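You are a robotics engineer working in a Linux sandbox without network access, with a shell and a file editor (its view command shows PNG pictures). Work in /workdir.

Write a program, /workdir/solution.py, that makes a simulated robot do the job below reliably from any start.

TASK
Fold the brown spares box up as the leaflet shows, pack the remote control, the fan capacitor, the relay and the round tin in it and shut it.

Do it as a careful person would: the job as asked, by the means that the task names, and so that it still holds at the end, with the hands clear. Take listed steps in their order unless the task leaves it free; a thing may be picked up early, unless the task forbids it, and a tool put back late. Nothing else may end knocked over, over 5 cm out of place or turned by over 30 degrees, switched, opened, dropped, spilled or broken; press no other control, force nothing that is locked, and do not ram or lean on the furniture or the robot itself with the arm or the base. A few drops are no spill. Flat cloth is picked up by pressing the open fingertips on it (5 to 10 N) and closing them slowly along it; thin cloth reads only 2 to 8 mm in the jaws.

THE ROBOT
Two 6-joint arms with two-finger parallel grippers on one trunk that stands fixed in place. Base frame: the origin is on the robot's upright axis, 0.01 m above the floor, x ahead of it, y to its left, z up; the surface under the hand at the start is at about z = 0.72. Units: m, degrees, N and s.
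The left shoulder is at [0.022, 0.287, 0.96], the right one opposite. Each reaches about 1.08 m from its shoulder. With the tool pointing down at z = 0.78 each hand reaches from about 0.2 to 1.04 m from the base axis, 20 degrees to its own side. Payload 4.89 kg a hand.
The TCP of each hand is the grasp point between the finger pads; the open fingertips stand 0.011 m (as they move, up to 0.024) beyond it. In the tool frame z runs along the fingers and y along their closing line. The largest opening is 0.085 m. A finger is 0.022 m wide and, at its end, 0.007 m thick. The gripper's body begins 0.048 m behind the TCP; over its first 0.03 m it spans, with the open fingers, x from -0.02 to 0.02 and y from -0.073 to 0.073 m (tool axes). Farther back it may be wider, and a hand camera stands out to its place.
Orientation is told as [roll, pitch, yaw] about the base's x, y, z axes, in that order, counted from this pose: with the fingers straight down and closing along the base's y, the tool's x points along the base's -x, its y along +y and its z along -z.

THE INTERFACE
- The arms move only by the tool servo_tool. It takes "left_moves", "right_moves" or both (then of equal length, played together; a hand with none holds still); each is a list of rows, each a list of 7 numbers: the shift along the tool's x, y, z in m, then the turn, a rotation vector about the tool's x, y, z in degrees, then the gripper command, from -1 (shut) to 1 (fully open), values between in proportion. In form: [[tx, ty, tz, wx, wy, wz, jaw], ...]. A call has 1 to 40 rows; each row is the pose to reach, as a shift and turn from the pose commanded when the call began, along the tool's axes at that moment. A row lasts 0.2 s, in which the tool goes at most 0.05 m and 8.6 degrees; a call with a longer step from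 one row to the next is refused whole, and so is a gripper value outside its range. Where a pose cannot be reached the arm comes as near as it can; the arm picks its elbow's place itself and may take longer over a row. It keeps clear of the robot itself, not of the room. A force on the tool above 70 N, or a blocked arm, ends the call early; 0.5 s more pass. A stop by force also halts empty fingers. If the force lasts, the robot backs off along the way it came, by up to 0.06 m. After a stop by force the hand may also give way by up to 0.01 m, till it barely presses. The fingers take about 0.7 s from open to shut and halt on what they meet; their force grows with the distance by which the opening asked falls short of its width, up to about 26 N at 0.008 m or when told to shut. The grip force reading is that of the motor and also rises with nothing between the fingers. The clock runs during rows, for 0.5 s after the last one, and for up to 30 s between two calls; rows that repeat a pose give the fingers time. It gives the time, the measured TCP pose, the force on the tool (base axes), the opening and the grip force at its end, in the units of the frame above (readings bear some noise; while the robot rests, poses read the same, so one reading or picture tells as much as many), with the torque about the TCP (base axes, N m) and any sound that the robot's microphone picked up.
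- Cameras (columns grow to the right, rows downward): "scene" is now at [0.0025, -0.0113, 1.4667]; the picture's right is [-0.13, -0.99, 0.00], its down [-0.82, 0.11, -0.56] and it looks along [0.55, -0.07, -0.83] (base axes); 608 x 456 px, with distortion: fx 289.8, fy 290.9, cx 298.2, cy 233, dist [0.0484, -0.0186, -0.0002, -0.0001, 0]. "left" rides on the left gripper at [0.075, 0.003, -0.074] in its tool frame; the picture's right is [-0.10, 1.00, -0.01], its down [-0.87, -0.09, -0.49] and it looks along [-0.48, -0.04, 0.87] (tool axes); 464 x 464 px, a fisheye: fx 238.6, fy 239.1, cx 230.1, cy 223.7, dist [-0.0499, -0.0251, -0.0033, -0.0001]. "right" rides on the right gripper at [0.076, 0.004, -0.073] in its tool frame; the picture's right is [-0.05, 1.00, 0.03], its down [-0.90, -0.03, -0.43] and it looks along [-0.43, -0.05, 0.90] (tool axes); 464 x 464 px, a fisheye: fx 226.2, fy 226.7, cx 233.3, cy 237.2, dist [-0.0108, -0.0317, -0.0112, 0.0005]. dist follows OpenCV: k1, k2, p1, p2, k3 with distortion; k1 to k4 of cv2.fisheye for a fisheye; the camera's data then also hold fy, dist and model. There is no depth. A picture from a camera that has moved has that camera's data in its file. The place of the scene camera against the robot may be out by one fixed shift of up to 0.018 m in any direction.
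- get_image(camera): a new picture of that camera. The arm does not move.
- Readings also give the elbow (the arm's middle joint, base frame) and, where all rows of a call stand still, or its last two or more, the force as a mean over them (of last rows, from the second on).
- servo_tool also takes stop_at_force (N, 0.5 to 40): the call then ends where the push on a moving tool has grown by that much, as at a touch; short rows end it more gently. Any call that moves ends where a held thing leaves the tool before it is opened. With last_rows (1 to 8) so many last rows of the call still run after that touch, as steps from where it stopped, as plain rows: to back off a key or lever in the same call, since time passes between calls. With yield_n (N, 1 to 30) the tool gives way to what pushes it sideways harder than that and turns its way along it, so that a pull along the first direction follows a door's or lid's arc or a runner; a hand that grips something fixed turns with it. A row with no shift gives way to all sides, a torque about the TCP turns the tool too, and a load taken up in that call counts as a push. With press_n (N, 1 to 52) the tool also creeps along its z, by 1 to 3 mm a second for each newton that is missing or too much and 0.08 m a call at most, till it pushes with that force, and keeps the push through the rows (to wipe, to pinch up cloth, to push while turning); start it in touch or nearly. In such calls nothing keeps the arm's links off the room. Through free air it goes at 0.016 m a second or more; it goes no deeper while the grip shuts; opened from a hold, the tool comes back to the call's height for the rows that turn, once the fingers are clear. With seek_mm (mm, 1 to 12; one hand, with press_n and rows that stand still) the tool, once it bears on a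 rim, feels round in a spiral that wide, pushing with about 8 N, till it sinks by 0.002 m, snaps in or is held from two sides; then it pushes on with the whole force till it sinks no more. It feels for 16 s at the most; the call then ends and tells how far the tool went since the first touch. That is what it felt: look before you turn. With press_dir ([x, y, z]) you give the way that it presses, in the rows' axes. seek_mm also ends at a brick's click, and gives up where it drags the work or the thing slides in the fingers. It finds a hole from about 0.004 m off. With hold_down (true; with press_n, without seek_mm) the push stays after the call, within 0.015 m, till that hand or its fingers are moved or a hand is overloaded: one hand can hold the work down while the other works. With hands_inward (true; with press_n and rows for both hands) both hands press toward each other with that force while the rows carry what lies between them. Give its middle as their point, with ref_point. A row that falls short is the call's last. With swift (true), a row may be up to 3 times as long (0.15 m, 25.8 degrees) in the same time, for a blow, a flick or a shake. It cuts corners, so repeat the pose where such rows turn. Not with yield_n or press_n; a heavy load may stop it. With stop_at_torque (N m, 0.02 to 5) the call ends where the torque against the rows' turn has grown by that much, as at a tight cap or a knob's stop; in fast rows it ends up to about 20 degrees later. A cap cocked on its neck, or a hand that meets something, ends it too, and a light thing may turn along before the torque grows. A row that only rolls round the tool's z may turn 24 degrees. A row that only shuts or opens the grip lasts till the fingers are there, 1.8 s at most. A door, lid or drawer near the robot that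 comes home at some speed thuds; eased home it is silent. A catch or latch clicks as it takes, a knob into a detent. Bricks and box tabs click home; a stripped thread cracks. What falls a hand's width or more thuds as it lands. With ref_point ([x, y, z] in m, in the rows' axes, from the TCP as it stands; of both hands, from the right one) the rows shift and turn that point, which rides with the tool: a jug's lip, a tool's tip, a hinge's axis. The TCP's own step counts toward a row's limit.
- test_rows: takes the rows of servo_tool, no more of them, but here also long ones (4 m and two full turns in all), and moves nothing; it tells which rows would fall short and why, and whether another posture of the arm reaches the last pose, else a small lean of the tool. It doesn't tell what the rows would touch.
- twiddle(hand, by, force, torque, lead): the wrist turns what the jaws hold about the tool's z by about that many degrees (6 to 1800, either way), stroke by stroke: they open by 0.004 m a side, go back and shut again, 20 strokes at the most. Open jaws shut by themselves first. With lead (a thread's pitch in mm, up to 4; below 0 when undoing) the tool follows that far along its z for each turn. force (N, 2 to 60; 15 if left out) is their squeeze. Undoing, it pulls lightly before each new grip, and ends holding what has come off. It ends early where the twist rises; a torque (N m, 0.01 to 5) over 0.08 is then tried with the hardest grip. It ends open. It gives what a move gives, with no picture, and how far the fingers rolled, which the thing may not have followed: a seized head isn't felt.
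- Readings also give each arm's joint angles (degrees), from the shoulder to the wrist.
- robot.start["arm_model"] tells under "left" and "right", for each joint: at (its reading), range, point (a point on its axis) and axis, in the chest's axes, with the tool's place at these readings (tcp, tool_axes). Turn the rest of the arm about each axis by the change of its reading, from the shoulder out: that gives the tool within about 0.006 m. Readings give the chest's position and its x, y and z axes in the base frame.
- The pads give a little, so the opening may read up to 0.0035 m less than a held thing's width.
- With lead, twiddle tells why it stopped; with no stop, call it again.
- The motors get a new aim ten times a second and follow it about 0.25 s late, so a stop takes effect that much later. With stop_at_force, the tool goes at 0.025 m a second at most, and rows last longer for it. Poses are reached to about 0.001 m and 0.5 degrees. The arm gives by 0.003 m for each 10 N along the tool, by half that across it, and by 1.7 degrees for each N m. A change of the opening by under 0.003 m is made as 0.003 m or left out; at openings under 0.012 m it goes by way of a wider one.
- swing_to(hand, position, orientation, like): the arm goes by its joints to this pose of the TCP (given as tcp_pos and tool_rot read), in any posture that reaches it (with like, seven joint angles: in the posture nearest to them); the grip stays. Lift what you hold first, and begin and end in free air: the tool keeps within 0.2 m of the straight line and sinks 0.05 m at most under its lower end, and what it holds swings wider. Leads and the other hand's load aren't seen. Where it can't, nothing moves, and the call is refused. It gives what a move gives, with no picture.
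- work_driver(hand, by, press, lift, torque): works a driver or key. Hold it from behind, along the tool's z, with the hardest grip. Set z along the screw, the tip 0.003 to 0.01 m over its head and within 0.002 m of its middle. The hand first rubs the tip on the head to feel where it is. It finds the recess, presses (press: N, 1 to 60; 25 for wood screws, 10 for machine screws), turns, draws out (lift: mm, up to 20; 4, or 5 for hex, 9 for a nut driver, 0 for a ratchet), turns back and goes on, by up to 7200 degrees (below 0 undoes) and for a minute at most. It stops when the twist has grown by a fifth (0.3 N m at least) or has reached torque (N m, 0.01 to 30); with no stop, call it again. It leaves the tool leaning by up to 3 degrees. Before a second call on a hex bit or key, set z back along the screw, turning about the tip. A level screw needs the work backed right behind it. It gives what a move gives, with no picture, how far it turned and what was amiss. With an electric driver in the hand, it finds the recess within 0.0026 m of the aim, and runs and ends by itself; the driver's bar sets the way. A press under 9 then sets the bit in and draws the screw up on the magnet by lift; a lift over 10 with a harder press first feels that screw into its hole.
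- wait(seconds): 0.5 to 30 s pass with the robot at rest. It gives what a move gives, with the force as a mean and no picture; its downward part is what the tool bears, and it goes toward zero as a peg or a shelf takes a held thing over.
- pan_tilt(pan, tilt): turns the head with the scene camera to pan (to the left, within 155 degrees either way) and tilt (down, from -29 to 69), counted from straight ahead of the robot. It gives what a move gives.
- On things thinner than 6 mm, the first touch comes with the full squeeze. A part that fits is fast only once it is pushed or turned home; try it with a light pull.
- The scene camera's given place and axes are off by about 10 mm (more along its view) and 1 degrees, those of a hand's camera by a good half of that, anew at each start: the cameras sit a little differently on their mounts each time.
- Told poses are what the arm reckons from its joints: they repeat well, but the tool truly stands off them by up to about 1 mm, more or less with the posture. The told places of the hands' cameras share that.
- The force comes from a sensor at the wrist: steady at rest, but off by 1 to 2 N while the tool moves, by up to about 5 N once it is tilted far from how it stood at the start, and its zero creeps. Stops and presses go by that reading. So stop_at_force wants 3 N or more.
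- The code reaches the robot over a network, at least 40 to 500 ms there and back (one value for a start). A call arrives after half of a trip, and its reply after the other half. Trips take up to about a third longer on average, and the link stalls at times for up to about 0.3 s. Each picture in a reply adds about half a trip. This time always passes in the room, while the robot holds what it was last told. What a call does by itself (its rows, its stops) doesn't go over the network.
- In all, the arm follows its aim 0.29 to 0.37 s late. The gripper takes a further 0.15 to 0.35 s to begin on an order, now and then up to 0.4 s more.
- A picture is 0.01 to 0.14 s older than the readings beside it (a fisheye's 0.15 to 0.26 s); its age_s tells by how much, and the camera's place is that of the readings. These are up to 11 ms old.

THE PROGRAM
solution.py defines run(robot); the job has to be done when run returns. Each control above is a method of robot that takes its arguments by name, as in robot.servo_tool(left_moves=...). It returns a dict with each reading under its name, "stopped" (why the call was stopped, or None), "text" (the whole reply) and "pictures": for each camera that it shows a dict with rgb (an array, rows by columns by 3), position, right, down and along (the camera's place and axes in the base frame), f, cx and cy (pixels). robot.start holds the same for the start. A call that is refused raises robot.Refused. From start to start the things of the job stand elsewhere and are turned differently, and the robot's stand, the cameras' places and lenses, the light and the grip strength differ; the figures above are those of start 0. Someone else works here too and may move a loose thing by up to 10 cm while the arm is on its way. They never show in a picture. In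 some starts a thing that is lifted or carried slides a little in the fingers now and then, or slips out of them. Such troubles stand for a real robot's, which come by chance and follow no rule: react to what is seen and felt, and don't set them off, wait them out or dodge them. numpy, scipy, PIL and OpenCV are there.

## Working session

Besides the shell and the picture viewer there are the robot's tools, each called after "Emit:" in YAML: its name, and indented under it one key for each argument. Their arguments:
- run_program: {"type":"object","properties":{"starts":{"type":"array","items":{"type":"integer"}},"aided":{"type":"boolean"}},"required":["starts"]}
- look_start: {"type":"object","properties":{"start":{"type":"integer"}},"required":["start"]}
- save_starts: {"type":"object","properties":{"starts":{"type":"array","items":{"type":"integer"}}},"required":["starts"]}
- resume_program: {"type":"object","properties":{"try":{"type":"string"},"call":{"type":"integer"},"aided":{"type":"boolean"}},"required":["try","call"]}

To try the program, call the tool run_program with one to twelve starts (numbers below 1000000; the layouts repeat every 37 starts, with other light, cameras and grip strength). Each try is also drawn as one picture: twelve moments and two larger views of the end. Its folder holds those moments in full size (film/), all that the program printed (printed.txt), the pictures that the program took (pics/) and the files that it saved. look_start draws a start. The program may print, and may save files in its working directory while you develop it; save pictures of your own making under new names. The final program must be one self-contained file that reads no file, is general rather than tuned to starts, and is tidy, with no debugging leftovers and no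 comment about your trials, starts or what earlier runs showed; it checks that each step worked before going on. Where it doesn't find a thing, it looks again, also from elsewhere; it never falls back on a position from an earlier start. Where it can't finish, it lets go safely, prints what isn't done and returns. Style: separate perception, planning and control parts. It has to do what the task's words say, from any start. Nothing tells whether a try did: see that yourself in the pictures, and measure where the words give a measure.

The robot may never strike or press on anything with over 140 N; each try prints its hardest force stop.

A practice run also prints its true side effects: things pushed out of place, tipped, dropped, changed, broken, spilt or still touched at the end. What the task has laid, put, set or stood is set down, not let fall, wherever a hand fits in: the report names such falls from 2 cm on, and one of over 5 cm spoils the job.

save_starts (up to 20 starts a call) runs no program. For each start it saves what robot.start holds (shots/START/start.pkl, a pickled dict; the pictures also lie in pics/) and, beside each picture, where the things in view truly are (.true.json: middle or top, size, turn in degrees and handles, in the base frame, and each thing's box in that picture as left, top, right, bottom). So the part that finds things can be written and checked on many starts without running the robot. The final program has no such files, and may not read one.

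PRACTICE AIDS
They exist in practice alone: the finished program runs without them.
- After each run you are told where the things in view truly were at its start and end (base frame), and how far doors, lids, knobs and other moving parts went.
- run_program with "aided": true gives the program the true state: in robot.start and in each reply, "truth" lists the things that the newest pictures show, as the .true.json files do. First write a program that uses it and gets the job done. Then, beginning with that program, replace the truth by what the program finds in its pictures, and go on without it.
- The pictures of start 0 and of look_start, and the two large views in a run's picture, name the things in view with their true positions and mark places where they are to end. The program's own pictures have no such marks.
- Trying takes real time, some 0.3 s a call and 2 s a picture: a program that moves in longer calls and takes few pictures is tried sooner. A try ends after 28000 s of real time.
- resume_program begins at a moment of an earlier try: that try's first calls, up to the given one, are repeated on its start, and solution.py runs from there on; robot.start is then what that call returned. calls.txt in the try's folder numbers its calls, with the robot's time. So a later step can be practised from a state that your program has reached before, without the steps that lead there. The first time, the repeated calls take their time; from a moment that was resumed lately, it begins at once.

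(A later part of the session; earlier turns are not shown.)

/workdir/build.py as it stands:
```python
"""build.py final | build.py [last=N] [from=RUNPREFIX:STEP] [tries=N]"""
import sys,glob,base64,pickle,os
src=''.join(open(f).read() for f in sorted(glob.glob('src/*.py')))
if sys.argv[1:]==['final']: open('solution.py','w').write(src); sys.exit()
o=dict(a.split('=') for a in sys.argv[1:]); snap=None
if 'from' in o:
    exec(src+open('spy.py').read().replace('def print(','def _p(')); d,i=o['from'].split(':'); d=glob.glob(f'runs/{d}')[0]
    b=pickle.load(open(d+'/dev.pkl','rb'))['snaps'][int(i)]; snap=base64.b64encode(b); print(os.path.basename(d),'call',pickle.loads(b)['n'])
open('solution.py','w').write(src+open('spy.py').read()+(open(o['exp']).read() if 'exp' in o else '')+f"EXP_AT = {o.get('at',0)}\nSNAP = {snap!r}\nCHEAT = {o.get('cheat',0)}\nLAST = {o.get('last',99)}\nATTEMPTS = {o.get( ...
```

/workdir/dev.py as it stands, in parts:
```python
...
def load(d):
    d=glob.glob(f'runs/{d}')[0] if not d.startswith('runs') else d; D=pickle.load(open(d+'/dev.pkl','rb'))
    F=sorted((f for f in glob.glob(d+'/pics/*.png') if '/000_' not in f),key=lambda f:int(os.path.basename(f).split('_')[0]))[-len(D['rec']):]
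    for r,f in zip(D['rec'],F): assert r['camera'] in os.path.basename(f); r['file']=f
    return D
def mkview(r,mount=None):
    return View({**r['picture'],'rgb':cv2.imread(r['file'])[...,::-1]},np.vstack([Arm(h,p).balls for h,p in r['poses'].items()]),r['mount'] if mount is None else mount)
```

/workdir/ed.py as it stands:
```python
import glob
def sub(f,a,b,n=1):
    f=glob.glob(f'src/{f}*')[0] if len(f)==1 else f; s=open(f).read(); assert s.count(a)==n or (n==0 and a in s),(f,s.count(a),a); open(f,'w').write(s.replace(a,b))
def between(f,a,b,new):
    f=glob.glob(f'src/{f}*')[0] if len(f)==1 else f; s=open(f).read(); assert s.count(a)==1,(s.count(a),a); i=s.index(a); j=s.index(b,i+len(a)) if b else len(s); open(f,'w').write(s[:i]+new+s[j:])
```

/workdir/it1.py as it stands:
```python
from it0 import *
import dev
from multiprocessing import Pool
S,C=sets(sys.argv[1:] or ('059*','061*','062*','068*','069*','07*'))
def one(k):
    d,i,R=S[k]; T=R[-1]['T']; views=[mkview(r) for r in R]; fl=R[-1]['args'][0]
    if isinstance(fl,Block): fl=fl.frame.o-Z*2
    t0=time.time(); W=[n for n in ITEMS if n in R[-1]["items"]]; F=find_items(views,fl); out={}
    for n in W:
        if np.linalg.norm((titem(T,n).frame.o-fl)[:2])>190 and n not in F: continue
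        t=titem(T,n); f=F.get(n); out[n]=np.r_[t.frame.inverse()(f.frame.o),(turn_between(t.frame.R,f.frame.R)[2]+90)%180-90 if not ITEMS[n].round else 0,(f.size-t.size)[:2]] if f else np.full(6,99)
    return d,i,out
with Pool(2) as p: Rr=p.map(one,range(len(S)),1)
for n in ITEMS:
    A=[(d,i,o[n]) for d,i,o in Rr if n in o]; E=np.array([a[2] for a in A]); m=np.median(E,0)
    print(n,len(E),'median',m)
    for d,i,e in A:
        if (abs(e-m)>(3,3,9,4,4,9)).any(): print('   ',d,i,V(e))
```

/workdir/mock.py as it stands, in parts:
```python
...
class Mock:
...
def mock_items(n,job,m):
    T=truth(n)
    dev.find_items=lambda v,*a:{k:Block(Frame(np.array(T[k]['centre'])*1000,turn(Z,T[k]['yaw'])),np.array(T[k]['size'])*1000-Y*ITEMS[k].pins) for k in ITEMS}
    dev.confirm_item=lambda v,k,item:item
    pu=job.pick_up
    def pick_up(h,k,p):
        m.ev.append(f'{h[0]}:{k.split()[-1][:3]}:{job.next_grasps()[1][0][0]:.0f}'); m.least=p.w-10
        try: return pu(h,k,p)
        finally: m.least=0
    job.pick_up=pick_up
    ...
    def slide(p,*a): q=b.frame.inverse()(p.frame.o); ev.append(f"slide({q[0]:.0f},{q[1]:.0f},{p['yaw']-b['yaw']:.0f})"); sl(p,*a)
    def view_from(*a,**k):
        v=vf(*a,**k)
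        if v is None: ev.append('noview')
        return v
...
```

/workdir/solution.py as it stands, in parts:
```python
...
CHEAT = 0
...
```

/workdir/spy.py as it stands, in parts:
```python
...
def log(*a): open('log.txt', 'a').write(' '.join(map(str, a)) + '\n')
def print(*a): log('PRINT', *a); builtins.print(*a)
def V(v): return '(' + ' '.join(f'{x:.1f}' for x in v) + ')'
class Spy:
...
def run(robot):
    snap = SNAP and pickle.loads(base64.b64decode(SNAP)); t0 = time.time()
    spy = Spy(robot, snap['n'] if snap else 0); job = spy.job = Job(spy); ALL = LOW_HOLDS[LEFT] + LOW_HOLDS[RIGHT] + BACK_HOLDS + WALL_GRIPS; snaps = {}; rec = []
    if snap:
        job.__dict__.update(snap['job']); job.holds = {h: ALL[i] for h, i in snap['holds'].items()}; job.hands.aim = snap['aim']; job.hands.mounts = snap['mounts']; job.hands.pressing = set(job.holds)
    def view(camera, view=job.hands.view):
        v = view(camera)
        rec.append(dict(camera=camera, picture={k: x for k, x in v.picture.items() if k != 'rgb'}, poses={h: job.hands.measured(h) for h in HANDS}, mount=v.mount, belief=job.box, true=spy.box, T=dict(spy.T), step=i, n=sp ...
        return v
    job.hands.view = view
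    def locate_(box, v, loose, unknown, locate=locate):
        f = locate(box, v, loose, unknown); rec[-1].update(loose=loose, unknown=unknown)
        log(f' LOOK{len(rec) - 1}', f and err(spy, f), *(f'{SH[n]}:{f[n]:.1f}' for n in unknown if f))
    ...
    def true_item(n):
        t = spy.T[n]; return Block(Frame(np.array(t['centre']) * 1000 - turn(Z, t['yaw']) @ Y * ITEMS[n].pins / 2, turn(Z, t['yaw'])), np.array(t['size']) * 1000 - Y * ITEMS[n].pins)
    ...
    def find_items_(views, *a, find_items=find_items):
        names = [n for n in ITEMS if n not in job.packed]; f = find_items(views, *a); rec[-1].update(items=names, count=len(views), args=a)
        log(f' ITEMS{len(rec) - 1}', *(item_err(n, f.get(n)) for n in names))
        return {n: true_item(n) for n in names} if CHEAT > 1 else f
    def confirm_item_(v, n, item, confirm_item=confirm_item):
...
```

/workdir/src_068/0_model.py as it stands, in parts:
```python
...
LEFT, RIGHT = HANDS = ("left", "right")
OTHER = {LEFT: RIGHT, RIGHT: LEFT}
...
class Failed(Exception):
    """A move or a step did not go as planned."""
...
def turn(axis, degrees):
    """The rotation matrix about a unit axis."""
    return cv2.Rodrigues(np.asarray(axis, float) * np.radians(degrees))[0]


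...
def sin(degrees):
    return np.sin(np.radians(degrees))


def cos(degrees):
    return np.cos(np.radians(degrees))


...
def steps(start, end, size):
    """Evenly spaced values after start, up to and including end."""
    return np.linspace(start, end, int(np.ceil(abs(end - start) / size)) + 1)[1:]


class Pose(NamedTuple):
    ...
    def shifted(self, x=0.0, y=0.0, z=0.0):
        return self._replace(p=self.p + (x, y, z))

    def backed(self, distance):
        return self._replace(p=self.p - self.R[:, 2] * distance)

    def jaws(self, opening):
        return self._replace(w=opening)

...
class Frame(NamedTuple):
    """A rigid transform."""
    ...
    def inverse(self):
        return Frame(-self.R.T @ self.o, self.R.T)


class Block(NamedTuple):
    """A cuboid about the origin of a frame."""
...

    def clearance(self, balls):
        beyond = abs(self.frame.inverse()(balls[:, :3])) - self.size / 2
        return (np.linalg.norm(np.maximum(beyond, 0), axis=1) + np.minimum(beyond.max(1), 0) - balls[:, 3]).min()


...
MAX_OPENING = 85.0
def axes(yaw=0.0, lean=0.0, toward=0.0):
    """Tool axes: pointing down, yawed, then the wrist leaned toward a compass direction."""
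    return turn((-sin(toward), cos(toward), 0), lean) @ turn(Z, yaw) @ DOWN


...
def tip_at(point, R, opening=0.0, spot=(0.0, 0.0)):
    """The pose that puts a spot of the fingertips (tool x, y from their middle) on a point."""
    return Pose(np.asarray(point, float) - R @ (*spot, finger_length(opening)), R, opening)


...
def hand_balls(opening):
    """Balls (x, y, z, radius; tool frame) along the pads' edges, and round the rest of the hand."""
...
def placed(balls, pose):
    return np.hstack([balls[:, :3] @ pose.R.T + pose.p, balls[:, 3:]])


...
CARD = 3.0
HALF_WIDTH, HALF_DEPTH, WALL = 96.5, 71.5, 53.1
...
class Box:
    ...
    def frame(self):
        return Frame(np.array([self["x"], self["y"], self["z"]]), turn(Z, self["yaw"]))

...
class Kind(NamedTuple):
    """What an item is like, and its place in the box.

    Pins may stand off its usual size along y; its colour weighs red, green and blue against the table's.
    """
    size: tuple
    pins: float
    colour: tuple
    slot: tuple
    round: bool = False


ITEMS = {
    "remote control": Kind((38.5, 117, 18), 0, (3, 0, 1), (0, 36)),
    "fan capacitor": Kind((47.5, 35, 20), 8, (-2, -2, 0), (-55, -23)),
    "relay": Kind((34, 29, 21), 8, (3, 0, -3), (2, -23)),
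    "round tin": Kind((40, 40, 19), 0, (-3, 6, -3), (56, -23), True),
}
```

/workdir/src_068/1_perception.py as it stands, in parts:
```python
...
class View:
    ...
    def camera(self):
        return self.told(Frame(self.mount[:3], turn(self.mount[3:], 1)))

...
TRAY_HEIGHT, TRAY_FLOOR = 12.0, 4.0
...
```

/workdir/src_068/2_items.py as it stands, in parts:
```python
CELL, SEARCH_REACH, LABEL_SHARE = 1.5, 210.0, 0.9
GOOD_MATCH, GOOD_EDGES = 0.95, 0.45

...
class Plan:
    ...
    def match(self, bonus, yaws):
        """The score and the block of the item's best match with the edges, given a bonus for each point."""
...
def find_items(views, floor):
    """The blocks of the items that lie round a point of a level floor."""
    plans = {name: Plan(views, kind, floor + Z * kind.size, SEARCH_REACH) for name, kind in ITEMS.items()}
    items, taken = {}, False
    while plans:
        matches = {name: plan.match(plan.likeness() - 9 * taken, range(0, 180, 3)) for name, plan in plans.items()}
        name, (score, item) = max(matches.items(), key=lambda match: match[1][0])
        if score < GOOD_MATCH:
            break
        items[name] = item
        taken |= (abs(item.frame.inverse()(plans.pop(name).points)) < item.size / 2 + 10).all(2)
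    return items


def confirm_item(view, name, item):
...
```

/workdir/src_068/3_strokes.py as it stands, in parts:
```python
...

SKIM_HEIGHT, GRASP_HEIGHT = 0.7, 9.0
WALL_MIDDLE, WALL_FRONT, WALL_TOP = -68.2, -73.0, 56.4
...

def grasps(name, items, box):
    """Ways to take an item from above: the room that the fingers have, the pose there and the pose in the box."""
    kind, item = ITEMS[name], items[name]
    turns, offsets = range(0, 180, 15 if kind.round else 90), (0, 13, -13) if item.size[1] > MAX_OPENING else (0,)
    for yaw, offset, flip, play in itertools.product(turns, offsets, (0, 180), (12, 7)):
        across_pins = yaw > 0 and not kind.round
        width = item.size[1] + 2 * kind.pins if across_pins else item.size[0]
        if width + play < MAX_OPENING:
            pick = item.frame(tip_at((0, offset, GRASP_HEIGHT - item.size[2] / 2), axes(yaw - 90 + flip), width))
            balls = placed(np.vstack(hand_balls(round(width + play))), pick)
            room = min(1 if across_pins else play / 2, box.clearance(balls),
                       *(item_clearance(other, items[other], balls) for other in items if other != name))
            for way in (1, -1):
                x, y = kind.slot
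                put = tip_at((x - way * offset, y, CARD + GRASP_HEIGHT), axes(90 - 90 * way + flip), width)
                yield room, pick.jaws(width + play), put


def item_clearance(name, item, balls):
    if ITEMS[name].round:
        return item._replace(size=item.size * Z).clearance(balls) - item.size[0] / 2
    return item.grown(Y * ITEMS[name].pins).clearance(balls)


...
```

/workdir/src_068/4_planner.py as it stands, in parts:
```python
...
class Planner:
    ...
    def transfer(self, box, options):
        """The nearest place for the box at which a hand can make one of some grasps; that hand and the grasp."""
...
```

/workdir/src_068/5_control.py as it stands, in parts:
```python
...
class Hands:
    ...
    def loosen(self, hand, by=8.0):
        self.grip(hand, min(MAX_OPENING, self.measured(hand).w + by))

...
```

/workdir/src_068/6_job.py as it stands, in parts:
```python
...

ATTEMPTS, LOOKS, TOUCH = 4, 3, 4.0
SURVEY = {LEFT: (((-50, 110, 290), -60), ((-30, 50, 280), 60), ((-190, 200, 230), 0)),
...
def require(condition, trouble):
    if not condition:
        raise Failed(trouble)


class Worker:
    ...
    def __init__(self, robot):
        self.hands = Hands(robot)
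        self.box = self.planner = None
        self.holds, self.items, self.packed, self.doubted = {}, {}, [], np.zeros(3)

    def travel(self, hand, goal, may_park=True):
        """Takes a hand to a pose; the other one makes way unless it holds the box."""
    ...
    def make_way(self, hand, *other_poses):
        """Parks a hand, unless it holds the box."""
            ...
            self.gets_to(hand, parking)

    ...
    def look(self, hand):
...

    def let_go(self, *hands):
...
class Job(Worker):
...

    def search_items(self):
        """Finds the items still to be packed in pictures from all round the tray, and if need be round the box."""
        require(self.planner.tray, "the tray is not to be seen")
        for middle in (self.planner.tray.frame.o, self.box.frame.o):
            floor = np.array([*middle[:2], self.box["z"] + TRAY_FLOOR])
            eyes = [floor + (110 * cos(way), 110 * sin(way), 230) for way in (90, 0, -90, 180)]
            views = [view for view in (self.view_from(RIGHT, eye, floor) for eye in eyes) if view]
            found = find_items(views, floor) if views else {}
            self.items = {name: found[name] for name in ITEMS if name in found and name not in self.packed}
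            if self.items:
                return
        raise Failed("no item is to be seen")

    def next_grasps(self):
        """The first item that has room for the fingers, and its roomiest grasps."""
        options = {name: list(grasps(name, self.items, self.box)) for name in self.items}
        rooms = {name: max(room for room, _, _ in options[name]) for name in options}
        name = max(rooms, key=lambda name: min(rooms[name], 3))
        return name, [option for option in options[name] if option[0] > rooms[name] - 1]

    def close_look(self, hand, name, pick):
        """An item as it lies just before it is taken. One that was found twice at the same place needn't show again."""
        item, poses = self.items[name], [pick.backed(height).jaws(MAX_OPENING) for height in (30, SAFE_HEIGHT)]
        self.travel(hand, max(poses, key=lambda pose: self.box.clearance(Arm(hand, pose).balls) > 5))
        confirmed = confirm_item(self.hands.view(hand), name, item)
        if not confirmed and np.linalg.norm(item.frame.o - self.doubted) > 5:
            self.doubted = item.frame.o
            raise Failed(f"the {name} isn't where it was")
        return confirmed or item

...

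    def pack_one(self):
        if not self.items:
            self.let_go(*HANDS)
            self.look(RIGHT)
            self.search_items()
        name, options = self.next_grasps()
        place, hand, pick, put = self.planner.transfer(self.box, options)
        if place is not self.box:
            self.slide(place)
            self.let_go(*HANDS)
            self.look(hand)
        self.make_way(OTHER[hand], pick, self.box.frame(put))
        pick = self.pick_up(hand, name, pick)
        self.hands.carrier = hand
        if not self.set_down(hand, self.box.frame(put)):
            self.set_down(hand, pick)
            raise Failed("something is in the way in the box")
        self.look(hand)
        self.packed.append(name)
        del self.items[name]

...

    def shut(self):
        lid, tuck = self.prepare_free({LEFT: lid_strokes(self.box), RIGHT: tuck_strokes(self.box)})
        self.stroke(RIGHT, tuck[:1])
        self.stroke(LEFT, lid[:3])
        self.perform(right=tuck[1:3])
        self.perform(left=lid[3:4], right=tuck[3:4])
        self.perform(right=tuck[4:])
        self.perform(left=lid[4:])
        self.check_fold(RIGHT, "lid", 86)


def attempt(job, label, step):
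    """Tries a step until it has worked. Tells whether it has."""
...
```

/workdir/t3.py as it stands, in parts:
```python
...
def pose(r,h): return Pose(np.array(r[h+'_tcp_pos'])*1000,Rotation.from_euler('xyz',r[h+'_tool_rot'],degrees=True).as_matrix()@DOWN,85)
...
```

```bash
cd /workdir && cat > /tmp/e1.py <<'EOF'
from ed import *
sub('2','GOOD_MATCH, GOOD_EDGES = 0.95, 0.45','GOOD_MATCH, SURE_MATCH, GOOD_EDGES = 0.95, 1.1, 0.55')
sub('2','''"""The blocks of the items that lie round a point of a level floor."""''','''"""The items that lie round a point of a level floor: the score, the name and the block of each."""''')
sub('2','''    items, taken = {}, False
''','''    taken = False
''')
sub('2','''        items[name] = item
''','''        yield score, name, item
''')
sub('2','''.all(2)
    return items
''','''.all(2)
''')
sub('6','ATTEMPTS, LOOKS, TOUCH = 4, 3, 4.0','ATTEMPTS, LOOKS, TOUCH = 5, 3, 4.0')
between('6','    def search_items(self):','    def close_look','''    def search_items(self):
        """Looks for the items all round the tray; if need be also round the box, and with the other hand's camera."""
        require(self.planner.tray, "the tray is not to be seen")
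        wanted, matches = set(ITEMS) - self.packed, []
        for hand, middle in itertools.product((RIGHT, LEFT), (self.planner.tray.frame.o, self.box.frame.o)):
            floor = np.array([*middle[:2], self.box["z"] + TRAY_FLOOR])
            eyes = [floor + (110 * cos(way), 110 * sin(way), 230) for way in (90, 0, -90, 180)]
            views = [view for view in (self.view_from(hand, eye, floor) for eye in eyes) if view]
            matches += find_items(views, floor) if views else ()
            if wanted <= {name for score, name, _ in matches if score > SURE_MATCH}:
                break
        self.items = {name: item for _, name, item in sorted(matches, key=lambda match: match[0])}
        require(wanted & set(self.items), "no item is to be seen")

    def next_grasps(self):
        """An item that fell into the box, else the first with room for the fingers; and its roomiest grasps."""
        options = {name: list(grasps(name, self.items, self.box))
                   for name in ITEMS if name in self.items.keys() - self.packed}
        rooms = {name: max(room for room, _, _ in options[name]) for name in options}
        name = max(rooms, key=lambda name: (self.box.holds(self.items[name]), min(rooms[name], 3)))
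        return name, [option for option in options[name] if option[0] > rooms[name] - 1]

''')
sub('6','self.holds, self.items, self.packed, self.doubted = {}, {}, [], np.zeros(3)','self.holds, self.items, self.packed, self.doubted = {}, {}, set(), np.zeros(3)')
sub('6','''        if not self.items:
            self.let_go''','''        if self.packed >= set(self.items):
            self.let_go''')
sub('6','self.packed.append(name)','self.packed.add(name)')
sub('0','''    def clearance(self, balls):
        """The least distance from some balls to the card."""''','''    def holds(self, block):
        return all(abs(self.frame.inverse()(block.frame.o)[:2]) < (HALF_WIDTH, HALF_DEPTH))

    def clearance(self, balls):
        """The least distance from some balls to the card."""''')
sub('0','''"""What an item is like, and its place in the box.
''','''"""What an item is like, and its slot in the box: x, y and the yaw of the hand that sets it down.
''')
sub('0','(0, 36)),','(0, 36, 0)),')
sub('0','(-55, -23)),','(3, -23, 90)),')
sub('0','(2, -23)),','(-59, -23, 0)),')
sub('0','(56, -23), True','(61, -23, 0), True')
sub('3','''                x, y = kind.slot
                put = tip_at((x - way * offset, y, CARD + GRASP_HEIGHT), axes(90 - 90 * way + flip), width)
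''','''                x, y, slot_yaw = kind.slot
                put = tip_at((x - way * offset, y, CARD + GRASP_HEIGHT), axes(slot_yaw + 90 - 90 * way + flip), width)
''')
sub('spy.py','''f = find_items(views, *a); rec''','''g = list(find_items(views, *a)); f = {n: b for _, n, b in g}; rec''')
sub('spy.py','''for n in names))
        return {n: true_item(n) for n in names} if CHEAT > 1 else f''','''for n in names), *(f'{n.split()[-1][:3]}={s:.2f}' for s, n, _ in g))
        return g''')
sub('spy.py','''job.hands.pressing = set(job.holds)''','''job.hands.pressing = set(job.holds); job.packed = set(job.packed)''')
sub('mock.py','''lambda v,*a:{k:Block(Frame(np.array(T[k]['centre'])*1000,turn(Z,T[k]['yaw'])),np.array(T[k]['size'])*1000-Y*ITEMS[k].pins) for k in ITEMS}''','''lambda v,*a:[(2,k,Block(Frame(np.array(T[k]['centre'])*1000,turn(Z,T[k]['yaw'])),np.array(T[k]['size'])*1000-Y*ITEMS[k].pins)) for k in ITEMS]''')
sub('it1.py','F=find_items(views,fl);','F={n:b for _,n,b in find_items(views,fl)};')
EOF
python3 - <<'EOF'
import sys; sys.path.insert(0,'/workdir'); exec(open('/tmp/e1.py').read())
EOF
grep -h -B2 "left the tool" runs/0[56]*/log.txt | grep -B2 -E "(capacitor|relay|tin|control)\(.*left the tool" | cut -c1-200
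python3 - <<'EOF'
import glob,json,collections
C=collections.defaultdict(list)
for f in glob.glob('/workdir/shots/*/**/*.true.json',recursive=True):
    t=json.load(open(f)); t=t.get('things',t) if isinstance(t,dict) else t
    for x in t:
        if x['name'] in('remote control','fan capacitor','relay','round tin'): C[x['name']].append([*x['size'],x.get('tilt',0),x['foot_top_z'][1]-x['foot_top_z'][0]])
import numpy as np
for n in C: A=np.array(C[n]); print(n,len(A),A.min(0),A.max(0))
EOF
```

```text
  520 L(-1.1 38.3 68.5)w86.4F(-2.9 3.7 21.3) R(-0.2 -70.6 60.2)w70.4F(1.9 -8.5 -8.1) LID=70 LW=92 FL=89 
  521 Fl(-0.9 0.1 4.6) R(-0.3 -107.7 37.3)w70.4F(0.4 -3.1 0.0) BW=90 LID=74 FL=50 
  522 L(-0.7 38.3 48.5)w75.6F(-1.5 2.6 5.6) LID=84 FL=46 control(2.1 36.1 11.8)-89/0 capacitor(-52.4 -23.9 12.8)91/0 tin(59.4 -24.9 11.8)-44/0 !! stopped in row 8 (left hand): the held thing left the 
--
  92 R(-24.1 -435.8 15.9)w63.2 stop_at_force=4.0 
  93 R(-24.1 -435.8 13.4)w50.7 
  94 R(-24.6 -435.9 80.8)w39.8 capacitor(-38.7 -440.4 14.2)109/0 !! stopped in row 3 (right hand): the held thing left the tool; the commanded pose is now the measured one
--
  653 Fl(0.6 4.9 0.0) R(0.5 -59.6 77.3)w70.9F(0.7 -5.0 1.3) BW=86 LID=72 FL=108 
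  654 L(1.4 37.1 52.8)w80.8F(0.3 4.2 6.3) R(0.2 -67.2 63.4)w70.9F(-0.9 -3.7 -0.9) LBE=90 LID=81 FL=94 
  655 R(0.6 -87.9 65.6)w70.9 tin(57.0 -24.9 12.8)-44/0 !! stopped in row 3 (left hand): the held thing left the tool; the commanded pose is now the measured one
--
  465 R(0.1 -60.0 77.3)w70.8F(0.7 -9.3 1.4) BW=86 LID=72 FL=108 
  466 L(-0.7 37.6 52.6)w81.2F(-1.2 4.5 6.4) R(-0.2 -66.5 64.7)w70.8F(2.3 -6.0 -0.1) LBE=89 LID=81 FL=94 
  467 Fl(0.4 -0.0 0.6) R(0.1 -100.6 64.2)w70.4F(2.1 -4.4 0.6) LID=85 control(2.6 30.7 12.2)-91/0 capacitor(-60.2 -30.2 12.2)90/0 relay(7.4 -29.3 14.2)-90/0 tin(58.7 -30.5 12.2)-100/0 !! stopped in row
--
  499 R(0.4 -83.0 95.9)w70.1 
  500 Fl(-1.2 5.9 4.5) R(0.7 -59.4 77.1)w70.3F(-1.9 -3.7 0.0) LBE=89 BW=86 LID=73 FL=107 control(2.3 34.1 11.8)89/0 relay(0.4 -24.4 13.8)90/0 tin(58.3 -25.0 11.8)30/0 
  501 L(-0.6 39.6 61.2)w80.8 R(0.3 -60.1 76.4)w70.3 capacitor(-62.2 -25.3 13.8)90/0 !! stopped in row 1 (left hand): the held thing left the tool; the commanded pose is now the measured one
--
  489 R(1.9 -60.5 77.3)w70.9F(2.0 -6.1 0.1) BW=86 LID=72 FL=107 
  490 L(1.4 36.1 52.4)w81.5F(-0.2 3.5 1.2) R(1.7 -68.0 64.7)w70.9F(1.3 -5.2 -2.1) LBE=89 RBE=89 LID=81 FL=94 tin(57.0 -26.7 11.8)-10/0 
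  491 R(0.8 -69.1 65.5)w70.9 relay(7.7 -23.8 12.8)-91/0 !! stopped in row 1 (left hand): the held thing left the tool; the commanded pose is now the measured one
--
  378 R(-196.7 -321.2 16.1)w47.2 stop_at_force=6.0 
  379 R(-196.7 -321.2 14.5)w35.3 
  380 R(-196.7 -321.1 79.0) control(-200.8 -312.0 13.2)34/0 !! stopped in row 3 (right hand): the held thing left the tool; the commanded pose is now the measured one
--
  441 R(-119.5 -247.6 13.5)w47.2 stop_at_force=6.0 
  442 R(-119.5 -247.6 12.0)w35.6 
  443 R(-119.5 -248.3 79.1)w2.3 relay(-119.8 -248.1 14.2)-47/0 !! stopped in row 3 (right hand): the held thing left the tool; the commanded pose is now the measured one
--
  534 R(1.1 -60.0 77.1)w70.0F(1.8 -5.2 1.2) BW=86 LID=72 FL=105 
  535 L(0.2 37.4 53.4)w81.2F(-2.2 3.4 6.5) R(0.9 -67.1 63.7)w70.0F(1.3 -4.1 -0.7) LBE=90 LID=80 FL=94 
  536 R(0.8 -87.9 64.7)w70.0 tin(58.3 -26.3 12.8)-155/0 !! stopped in row 3 (left hand): the held thing left the tool; the commanded pose is now the measured one
--
  515 L(1.3 37.8 53.8)w78.4F(-1.2 3.9 8.2) R(1.3 -67.3 64.1)w70.3F(1.6 -3.7 -3.4) LID=80 FL=96 
  516 R(1.0 -113.5 37.6)w70.3 BW=87 FL=94 
  517 L(0.6 37.5 45.6)w81.2F(1.0 -1.8 2.7) LID=85 FL=92 capacitor(-59.6 -24.9 13.8)89/0 relay(5.9 -27.2 14.8)-90/0 !! stopped in row 4 (left hand): the held thing left the tool; the commanded pose is 
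--
  396 R(-252.9 -258.4 14.0)w50.4 
  397 R(-253.1 -258.6 83.6)w50.4 capacitor(-254.1 -261.8 83.2)166/0 
  398 R(-54.0 -22.8 81.2)w39.6 capacitor(-59.3 -30.4 12.2)92/0 !! stopped in row 12 (right hand): the held thing left the tool; the commanded pose is now the measured one
remote control 387 [0.035 0.106 0.017 0.    0.016] [0.041 0.124 0.019 0.    0.019]
fan capacitor 387 [0.043 0.039 0.019 0.    0.018] [0.051 0.045 0.021 0.    0.021]
relay 387 [0.031 0.034 0.02  0.    0.02 ] [0.037 0.04  0.024 0.    0.024]
round tin 387 [0.037 0.037 0.017 0.    0.017] [0.044 0.044 0.019 0.    0.02 ]
```

```bash
cd /workdir && timeout 570 python3 mock.py > mock.out 2>&1; sed -e 's/\[[0-9] [^]]*\]//g; s/\[1[0-2] [^]]*\]//g' mock.out | sort -n | tr -s ' '
```

```text
0: [13 r:con:6] [14 r:cap:6] [15 r:rel:6] [16 r:tin:6] T=881 calls=379 cpu=39
1: [13 l:con:6] [14 l:cap:6] [15 l:rel:6] [16 l:tin:6] [17 slide(0,0,15)] T=953 calls=423 cpu=36
2: [13 r:con:6] [14 r:cap:6] [15 r:rel:6] [16 l:tin:6] T=858 calls=370 cpu=32
3: [13 r:con:6] [14 r:cap:6] [15 r:rel:5] [16 r:tin:6] T=852 calls=364 cpu=35
4: [13 l:con:6] [14 l:cap:6] [15 l:rel:6] [16 l:tin:6] [17 slide(-40,-20,15)] T=994 calls=431 cpu=31
5: [13 r:con:6] [14 r:cap:6] [15 r:rel:4] [16 l:tin:6] T=847 calls=364 cpu=34
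6: [13 r:con:6] [14 r:cap:6] [15 r:rel:6] [16 l:tin:6] T=844 calls=363 cpu=28
7: [13 l:con:6] [14 l:cap:5] [15 l:rel:6] [16 l:tin:6] T=942 calls=411 cpu=33
8: [13 r:con:6] [14 r:cap:6] [15 r:rel:6] [16 r:tin:6] T=858 calls=371 cpu=33
9: [13 l:con:6] [14 l:cap:6] [15 r:rel:6] [16 l:tin:6] T=914 calls=402 cpu=36
10: [13 r:con:6] [14 r:cap:6] [15 r:rel:6] [16 r:tin:6] T=843 calls=360 cpu=28
11: [13 l:con:6] [14 l:cap:6] [15 l:rel:6] [16 l:tin:6] [17 slide(20,-20,15)] T=1127 calls=499 cpu=40
12: [13 r:con:6] [14 r:cap:6] [15 r:rel:6] [16 r:tin:6] [17 slide(-20,-20,15)] T=890 calls=393 cpu=28
13: [13 l:con:6] [14 l:cap:6] [15 r:rel:6] [16 l:tin:6] [17 slide(0,0,45)] T=927 calls=402 cpu=34
14: [13 l:con:6] [14 l:cap:6] [15 r:rel:6] [16 l:tin:6] T=893 calls=389 cpu=32
15: [13 l:con:6] [14 r:rel:6 r:cap:6] [16 l:tin:6] [17 slide(0,0,30)] T=916 calls=390 cpu=30
16: [13 r:con:6] [14 r:cap:6] [15 r:rel:6] [16 r:tin:6] T=853 calls=366 cpu=29
17: [13 r:con:6] [14 r:cap:6] [15 r:rel:6] [16 r:tin:6] T=850 calls=363 cpu=28
18: [13 slide(0,0,15) l:con:6] [14 slide(20,-20,15) r:cap:6] [15 slide(60,-40,15) r:rel:6] [16 r:tin:6] [17 slide(40,-40,15)] T=1133 calls=503 cpu=64
19: [13 r:con:6] [14 r:cap:6] [15 r:rel:6] [16 r:tin:6] [17 slide(0,0,15)] T=839 calls=367 cpu=28
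20: [13 l:con:6] [14 l:cap:6] [15 l:rel:3] [16 l:tin:6] [17 slide(0,-20,15)] T=926 calls=398 cpu=31
21: [13 r:con:6] [14 r:cap:6] [15 r:rel:6] [16 r:tin:6] T=857 calls=365 cpu=35
22: [13 l:con:6] [14 l:cap:6] [15 l:rel:6] [16 l:tin:6] T=995 calls=440 cpu=34
23: [13 r:con:6] [14 r:cap:6] [15 r:rel:6] [16 r:tin:6] T=839 calls=362 cpu=31
24: [13 l:con:6] [14 l:cap:6] [15 r:rel:6] [16 l:tin:6] [17 slide(0,0,45)] T=903 calls=386 cpu=37
25: [13 r:con:6] [14 r:cap:6] [15 r:rel:6] [16 r:tin:6] T=877 calls=385 cpu=31
26: [13 r:con:6] [14 r:cap:6] [15 r:rel:6] [16 r:tin:6] [17 slide(0,0,15)] T=843 calls=358 cpu=31
27: [13 r:con:6] [14 r:cap:6] [15 r:rel:6] [16 l:tin:6] T=840 calls=364 cpu=30
28: [13 l:con:6] [14 l:cap:6] [15 r:rel:6] [16 l:tin:6] [17 slide(0,0,45)] T=915 calls=391 cpu=33
29: [13 r:con:6] [14 r:cap:6] [15 r:rel:6] [16 r:tin:6] T=877 calls=384 cpu=31
30: [13 l:con:6] [14 l:cap:6] [15 r:rel:5] [16 l:tin:6] T=900 calls=390 cpu=28
31: [13 r:con:3] [14 r:rel:6 r:cap:6] [16 r:tin:6] T=862 calls=371 cpu=30
32: [13 r:con:6] [14 r:cap:6] [15 r:rel:6] [16 r:tin:6] T=837 calls=363 cpu=25
33: [13 l:con:6] [14 l:cap:6] [15 l:rel:6] [16 l:tin:6] [17 slide(0,0,15)] T=916 calls=402 cpu=24
```

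```bash
cd /workdir && cat x1.py; cat > x1.py <<'EOF'

def experiment(job, spy):
    sd = job.set_down; todo = [(0, -25, 12), (8, -8, -15), (-4, -6, 5), (-90, -150, 0)]; state = [True]
    def set_down(hand, pose):
        if state[0] and todo:
            x, y, a = todo.pop(0); state[0] = False
            p = pose.backed(70).jaws(0).shifted(*job.box.frame.R @ (x, y, 0)); p = p._replace(R=turn(Z, a) @ p.R)
            job.travel(hand, p); job.hands.carrier = None; job.hands.loosen(hand)
            raise Failed('TEST DROP')
        state[0] = True
        return sd(hand, pose)
    job.set_down = set_down
    for label, step in job.steps()[13:]:
        log('STEP', label); ok = attempt(job, label, step); log(' END', ok)
        if not ok: break
EOF
python3 build.py from=062_start121:13 exp=x1.py at=13
```

```text
def experiment(job,spy):
    p=job.planner; L=p.obstacles[0].frame; T=spy.T
    if 'box leaflet' in T: log('# leaflet',V(L.inverse()(np.array(T['box leaflet']['centre'])*1000)),round(np.degrees(np.arctan2(L.R[1,1],L.R[0,1]))-T['box leaflet']['yaw']))
    t=T['blue picking tray']; log('# tray',p.tray and V(np.r_[p.tray.frame.o-np.array(t['centre'])*1000,p.tray.size[:2],np.array(t['size'])*1000]))
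    for label,step in job.steps()[13:17]: log('STEP',label); log(' END',attempt(job,label,step))
062_start121 call 347
```

```bash
cd /workdir && cat x1.py && tail -5 solution.py | cut -c1-100 && grep -n "SURE_MATCH\|def holds" src/*.py && ls runs | tail -3
```

```text
def experiment(job, spy):
    sd = job.set_down; todo = [(0, -25, 12), (8, -8, -15), (-4, -6, 5), (-90, -150, 0)]; state = [True]
    def set_down(hand, pose):
        if state[0] and todo:
            x, y, a = todo.pop(0); state[0] = False
            p = pose.backed(70).jaws(0).shifted(*job.box.frame.R @ (x, y, 0)); p = p._replace(R=turn(Z, a) @ p.R)
            job.travel(hand, p); job.hands.carrier = None; job.hands.loosen(hand)
            raise Failed('TEST DROP')
        state[0] = True
        return sd(hand, pose)
    job.set_down = set_down
    for label, step in job.steps()[13:]:
        log('STEP', label); ok = attempt(job, label, step); log(' END', ok)
        if not ok: break
EXP_AT = 13
SNAP = b'gASVuCsAAAAAAAB9lCiMAWmUSw2MAW6UTVsBjANqb2KUfZQojANib3iUjANzb2yUjANCb3iUk5QpgZR9lCiMBXN0YXR
CHEAT = 0
LAST = 99
ATTEMPTS = ATTEMPTS
src/0_model.py:332:    def holds(self, block):
src/2_items.py:4:GOOD_MATCH, SURE_MATCH, GOOD_EDGES = 0.95, 1.1, 0.55
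src/6_job.py:322:            if wanted <= {name for score, name, _ in matches if score > SURE_MATCH}:
068_start500052
068_start500062
068_start500072
```

```bash
cd /workdir && python3 - <<'EOF'
from ed import *
between('6','    def pack_one(self):','    def shut(self):','''    def pack_one(self, name, options):
        place, hand, pick, put = self.planner.transfer(self.box, options)
        if place is not self.box:
            self.slide(place)
            self.let_go(*HANDS)
            self.look(hand)
        self.make_way(OTHER[hand], pick, self.box.frame(put))
        pick = self.pick_up(hand, name, pick)
        self.hands.carrier = hand
        if not self.set_down(hand, self.box.frame(put)):
            self.set_down(hand, pick)
            raise Failed("something is in the way in the box")
        self.look(hand)

    def pack(self, wanted):
        """Packs items till a wanted one is in. One that fell in where no finger fits stays as it lies."""
        try:
            while wanted not in self.packed:
                if self.packed >= set(self.items):
                    self.let_go(*HANDS)
                    self.look(RIGHT)
                    self.search_items()
                name, room, options = self.next_grasps()
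                if room > -1 or not self.box.contains(self.items[name]):
                    self.pack_one(name, options)
                self.packed.add(name)
                del self.items[name]
        except Failed:
            self.items = {}
            raise

''')
sub('6','return name, [option for option in options[name]','return name, rooms[name], [option for option in options[name]')
sub('6','with room for the fingers; and its roomiest grasps.','with room for the fingers; that room, and its grasps.')
sub('6','self.box.holds(','self.box.contains(')
sub('0','def holds(self, block)','def contains(self, block)')
sub('mock.py','job.next_grasps()[1][0][0]','job.next_grasps()[1]')
EOF
python3 build.py from=062_start121:13 exp=x1.py at=13
```

```text
062_start121 call 347
```

Emit:
resume_program:
  try: "062_start121"
  call: 347
  aided: true

```text
start 121: the program ran to its end; ended at 1247 s after 254 calls; force stops 0; side effects: spares remote was dropped, not set down; spares capacitor was dropped, not set down; spares relay was dropped, not set down; remote control was let fall 6 cm into its place; fan capacitor was let fall 6 cm into its place; relay was let fall 7 cm into its place; picture: runs/069_start121/film.png
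truly, at the start (base frame, m): brown spares box middle [0.705, 0.037, 0.729], turned -46.0 degrees; remote control middle [0.513, -0.233, 0.741], turned -57.0 degrees; brown spares box inside top [0.707, 0.038, 0.731], turned -46.0 degrees; fan capacitor middle [0.626, -0.259, 0.743], turned -143.0 degrees; relay middle [0.568, -0.319, 0.744], turned 34.0 degrees; round tin middle [0.499, -0.351, 0.741], turned -143.0 degrees; brown spares box left front ear middle [0.55, 0.059, 0.729], turned to -0.0 degrees (shut 90.0, open 0.0); brown spares box left side middle [0.62, 0.126, 0.729], turned to 0.0 degrees (shut 90.0, open 0.0); brown spares box front wall middle [0.634, -0.031, 0.729], turned to -0.0 degrees (shut 90.0, open 0.0); brown spares box wall top middle [0.612, -0.051, 0.729], turned to -0.0 degrees (shut 90.0, open 0.0); blue picking tray middle [0.546, -0.274, 0.734], turned 115.0 degrees; brown spares box inner wall middle [0.591, -0.071, 0.729], turned to -0.0 degrees (shut 90.0, open 0.0); brown spares box left back ear middle [0.691, 0.194, 0.729], turned to 0.0 degrees (shut 90.0, open 0.0); brown spares box back wall middle [0.776, 0.105, 0.729], turned to -0.0 degrees (shut 90.0, open 0.0); brown spares box right front ear middle [0.72, -0.119, 0.729], turned to -0.0 degrees (shut 90.0, open 0.0); brown spares box left lid wing middle [0.769, 0.252, 0.729], turned to 0.0 degrees (shut 90.0, open 0.0)
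truly, at the end (base frame, m): brown spares box middle [0.706, 0.035, 0.729], turned -2.0 degrees; remote control middle [0.711, 0.069, 0.74], turned -92.0 degrees; brown spares box inside top [0.706, 0.036, 0.731], turned -2.0 degrees; fan capacitor middle [0.71, 0.009, 0.741], turned 177.0 degrees; relay middle [0.64, 0.009, 0.742], turned 92.0 degrees; round tin middle [0.766, 0.009, 0.74], turned -117.0 degrees; blue picking tray middle [0.546, -0.274, 0.734], turned 115.0 degrees; brown spares box right back ear middle [0.777, 0.1, 0.756], turned to 89.5 degrees (shut 90.0, open 0.0); brown spares box left side middle [0.61, 0.039, 0.756], turned to 89.3 degrees (shut 90.0, open 0.0); brown spares box left lid wing middle [0.616, 0.043, 0.762], turned to 92.7 degrees (shut 90.0, open 0.0); brown spares box back wall middle [0.709, 0.107, 0.756], turned to 87.6 degrees (shut 90.0, open 0.0); brown spares box wall top middle [0.703, -0.034, 0.783], turned to 85.1 degrees (shut 90.0, open 0.0); brown spares box right lid wing middle [0.797, 0.035, 0.762], turned to 93.5 degrees (shut 90.0, open 0.0); brown spares box right side middle [0.803, 0.031, 0.756], turned to 89.3 degrees (shut 90.0, open 0.0); brown spares box front wall middle [0.703, -0.037, 0.756], turned to 89.5 degrees (shut 90.0, open 0.0); brown spares box inner wall middle [0.704, -0.03, 0.757], turned to 94.1 degrees (shut 90.0, open 0.0)
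truly, parts that move: brown spares box left front ear turns from 90 (shut) to 0 (open) degrees: -0 at the start, -24.4 to 144.9 on the way, 89.6 at the end; brown spares box left side turns from 90 (shut) to 0 (open) degrees: 0 at the start, 0 to 144.9 on the way, 89.3 at the end; brown spares box front wall turns from 90 (shut) to 0 (open) degrees: -0 at the start, -0 to 92.8 on the way, 89.5 at the end; brown spares box wall top turns from 90 (shut) to 0 (open) degrees: -0 at the start, -0.7 to 90.2 on the way, 85.1 at the end; brown spares box inner wall turns from 90 (shut) to 0 (open) degrees: -0 at the start, -0 to 121.2 on the way, 94.1 at the end; brown spares box left back ear turns from 90 (shut) to 0 (open) degrees: 0 at the start, -24.3 to 157.7 on the way, 89.5 at the end; brown spares box back wall turns from 90 (shut) to 0 (open) degrees: -0 at the start, -1.5 to 90.5 on the way, 87.6 at the end; brown spares box right front ear turns from 90 (shut) to 0 (open) degrees: -0 at the start, -23 to 142.5 on the way, 89.6 at the end
pack the remote control: TEST DROP
pack the fan capacitor: TEST DROP
pack the relay: TEST DROP
```

```bash
cd /workdir && grep -E "STEP|END|PRINT|ITEMS|CONFIRM|!!|control\(|capacitor\(|relay\(|tin\(" runs/069_start121/log.txt | cut -c1-170
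```

```text
STEP pack the remote control
 ITEMS4 remote control:(1.9 1.0 -0.6 0.3 -0.3 -0.6) fan capacitor:(-1.8 2.2 -1.1 0.4 -1.0 0.4) relay:(0.3 -2.0 -3.2 0.5 0.7 0.3) round tin:(0.6 2.7 -0.8 -37.0 -0.9 -0.9) 
 CONFIRM5 remote control:(0.2 -0.6 -0.5 0.6 -1.0 -2.5)
  381 R(-170.8 -272.0 80.6)w38.1 control(-181.6 -278.8 81.2)-55/0 
  382 R(14.7 9.2 82.4)w38.1 control(2.7 7.1 83.2)-78/0 
  383 R(14.6 9.2 83.7)w46.9 control(2.7 7.1 12.2)-79/0 
PRINT pack the remote control: TEST DROP
 ITEMS10 remote control:None fan capacitor:(-1.7 0.8 -1.2 0.7 -0.4 0.9) relay:(0.9 -0.8 -3.2 0.3 0.9 0.5) round tin:(1.4 1.0 -0.6 -37.0 -1.9 -1.9) rel=1.43 tin=1.38 cap=1
 ITEMS14 remote control:(-0.2 0.8 0.5 0.1 -0.7 -1.7) fan capacitor:None relay:None round tin:None con=1.51
 CONFIRM15 remote control:(-0.2 -1.2 0.5 -0.1 -0.8 -1.9)
  428 R(14.8 9.6 80.1)w38.1 control(2.7 6.9 79.2)-79/0 
  429 R(14.3 33.9 81.0)w38.1 control(2.6 33.9 79.2)-90/0 
  430 R(15.7 33.9 13.2)w38.1 stop_at_force=4.0 control(3.6 34.0 12.2)-90/0 !! stopped in row 20 (right hand): the force on the tool changed by as much as was asked; the c
 END True
STEP pack the fan capacitor
 CONFIRM17 fan capacitor:(-0.8 1.1 -1.5 0.8 1.0 1.9)
  445 R(-68.8 -297.5 81.8)w45.1 capacitor(-66.5 -300.2 83.2)-140/0 
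  446 R(12.4 -32.1 81.4)w45.1 capacitor(11.5 -35.8 82.2)165/0 
  447 R(12.4 -32.2 82.7)w53.2 capacitor(11.5 -35.8 13.2)164/0 
PRINT pack the fan capacitor: TEST DROP
 ITEMS22 fan capacitor:None relay:(1.0 -1.0 -3.1 0.2 0.6 0.2) round tin:(1.1 1.3 -0.6 -37.0 -2.0 -2.0) rel=1.46 tin=1.42
 ITEMS26 fan capacitor:(-0.2 -1.3 1.0 -0.2 -1.2 0.3) relay:None round tin:None con=1.47 cap=1.42
 CONFIRM27 fan capacitor:(0.2 1.9 0.5 1.2 0.7 1.7)
  493 R(11.4 -33.7 81.8)w45.1 capacitor(10.5 -35.8 81.2)165/0 
  494 R(3.6 -24.5 81.5)w45.1 capacitor(3.1 -27.1 81.2)179/0 
  495 R(5.4 -24.6 14.0)w45.1 stop_at_force=4.0 capacitor(5.1 -27.0 13.2)179/0 !! stopped in row 20 (right hand): the force on the tool changed by as much as was asked; th
 END True
STEP pack the relay
 CONFIRM29 relay:(-0.6 0.8 -3.0 0.9 0.2 -0.2)
  510 R(-120.7 -365.7 79.9)w35.6 relay(-123.0 -362.6 85.2)37/0 
  511 R(-60.6 -30.5 81.6)w35.6 relay(-64.8 -30.9 87.2)95/0 
  512 R(-60.8 -30.5 82.8)w43.6 relay(-64.8 -29.9 14.2)95/0 
PRINT pack the relay: TEST DROP
 ITEMS34 relay:None round tin:(1.3 2.2 -0.4 -37.0 -2.5 -2.5) tin=1.40
 ITEMS38 relay:(-0.8 -0.8 -1.1 -0.3 0.5 0.2) round tin:None rel=1.50 con=1.49 cap=1.42
 END True
STEP pack the round tin
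 CONFIRM39 round tin:(0.8 2.8 -0.3 -37.0 -3.2 -3.2)
  559 R(-189.7 -400.1 13.1)w42.9 tin(-191.1 -399.3 13.2)-141/0 
  560 R(-190.0 -400.2 81.4)w42.9 tin(-192.1 -399.4 81.2)-141/0 
  561 R(62.1 -24.5 81.2)w42.9 tin(60.1 -24.7 81.2)-114/0 
  562 R(62.6 -24.1 15.1)w42.9 stop_at_force=4.0 tin(61.1 -24.7 15.2)-114/0 !! stopped in row 20 (right hand): the force on the tool changed by as much as was asked; the c
  563 R(62.2 -23.2 16.9)w51.7 tin(60.8 -23.5 12.2)-114/0 
 END True
STEP shut the box
  584 L(-0.2 67.7 89.7)w80.7F(-3.3 6.3 -0.5) BW=90 LID=13 control(3.1 32.8 12.2)-89/0 
  585 L(-0.5 37.1 60.8)w80.7F(-0.7 4.1 -0.4) LID=67 capacitor(5.0 -28.2 13.2)180/0 relay(-64.9 -31.4 14.2)95/0 
  586 R(0.1 -84.2 94.8)w70.4 tin(59.9 -25.6 12.2)-114/0 
 END True
```

```bash
cd /workdir && cat > /tmp/t.py <<'EOF'
import sys; sys.path.insert(0,'/workdir')
from it0 import *
D=load('069_start121'); R=D['rec']; r=R[38]; box=r['belief']
items={n:b for _,n,b in find_items([mkview(x) for x in R[35:39]],r['args'][0])}
for room,pick,put in list(grasps('relay',items,box))[::2]:
    B=np.vstack(hand_balls(round(pick.w))); P=placed(B,pick); c=np.array([box.clearance(P[i:i+1]) for i in range(len(P))])
    print(round(room,1),V(box.frame.inverse()(pick.tip)),pick.w,V(B[c.argmin()]),V(box.frame.inverse()(P[c.argmin(),:3])),c.min(),[round(item_clearance(o,items[o],P),1) for o in items if o!='relay'])
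EOF
python3 /tmp/t.py; ls runs/068_start500002; cat runs/068_start500002/printed.txt; python3 build.py from=068_start500002:14
```

```text
-2.4 (-60.9 -28.5 13.2) 48.526047950826786 (13.5 -32.2 -23.2 6.0) (-71.7 -61.7 57.7) -2.4086161916906046 [np.float64(12.4), np.float64(31.9)]
-1.0 (-60.9 -28.5 12.4) 43.526047950826786 (13.5 -29.7 -22.4 6.0) (-71.9 -59.2 56.9) -1.0376983423503727 [np.float64(14.9), np.float64(31.6)]
-2.4 (-60.9 -28.5 13.2) 48.526047950826786 (-13.5 32.2 -23.2 6.0) (-71.7 -61.7 57.7) -2.4086161916906064 [np.float64(12.4), np.float64(31.9)]
-1.0 (-60.9 -28.5 12.4) 43.526047950826786 (-13.5 29.7 -22.4 6.0) (-71.9 -59.2 56.9) -1.0376983423503727 [np.float64(14.9), np.float64(31.6)]
-2.4 (-60.9 -28.5 13.8) 59.15457031099932 (13.5 37.2 -25.2 6.0) (-96.9 -45.0 58.3) -2.4263077765155003 [np.float64(30.3), np.float64(7.5)]
-3.5 (-60.9 -28.5 12.7) 54.15457031099932 (-13.5 34.7 -24.2 6.0) (-96.6 -17.9 57.2) -3.505396766842523 [np.float64(30.5), np.float64(10.0)]
-2.4 (-60.9 -28.5 13.8) 59.15457031099932 (-13.5 -37.2 -25.2 6.0) (-96.9 -45.0 58.3) -2.4263077765155003 [np.float64(30.3), np.float64(7.5)]
-3.5 (-60.9 -28.5 12.7) 54.15457031099932 (13.5 -34.7 -24.2 6.0) (-96.6 -17.9 57.2) -3.505396766842523 [np.float64(30.5), np.float64(10.0)]
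calls.txt
dev.pkl
film
film.png
log.txt
pics
printed.txt
solution.py
pack the fan capacitor: the item slipped out of the fingers
pack the fan capacitor: a finger met something
pack the fan capacitor: a finger met something
pack the fan capacitor: a finger met something
068_start500002 call 388
```

```bash
cd /workdir && python3 - <<'EOF'
from ed import *
sub('3','SKIM_HEIGHT, GRASP_HEIGHT = 0.7, 9.0','SKIM_HEIGHT = 0.7')
between('3','def grasps(name, items, box):','def item_clearance','''def grasps(name, items, box):
    """Ways to take an item from above: the room that the fingers have, the pose there and the pose in the box."""
    kind, item = ITEMS[name], items[name]
    turns, offsets = range(0, 180, 15 if kind.round else 90), (0, 13, -13) if item.size[1] > MAX_OPENING else (0,)
    x, y, slot_yaw = kind.slot
    for (play, height), yaw, offset, flip in itertools.product(((12, 9), (7, 9), (6, 13)), turns, offsets, (0, 180)):
        across_pins = yaw > 0 and not kind.round
        width = item.size[1] + 2 * kind.pins if across_pins else item.size[0]
        if width + play < MAX_OPENING:
            pick = item.frame(tip_at((0, offset, height - item.size[2] / 2), axes(yaw - 90 + flip), width))
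            balls = placed(np.vstack(hand_balls(round(width + play))), pick)
            room = min(1 if across_pins else play / 2, box.clearance(balls),
                       *(item_clearance(other, items[other], balls) for other in items if other != name))
            for way in (1, -1):
                put = tip_at((x - way * offset, y, CARD + height), axes(slot_yaw + 90 - 90 * way + flip), width)
                yield room, pick.jaws(width + play), put


''')
EOF
python3 build.py from=068_start500002:14
```

```text
068_start500002 call 388
```

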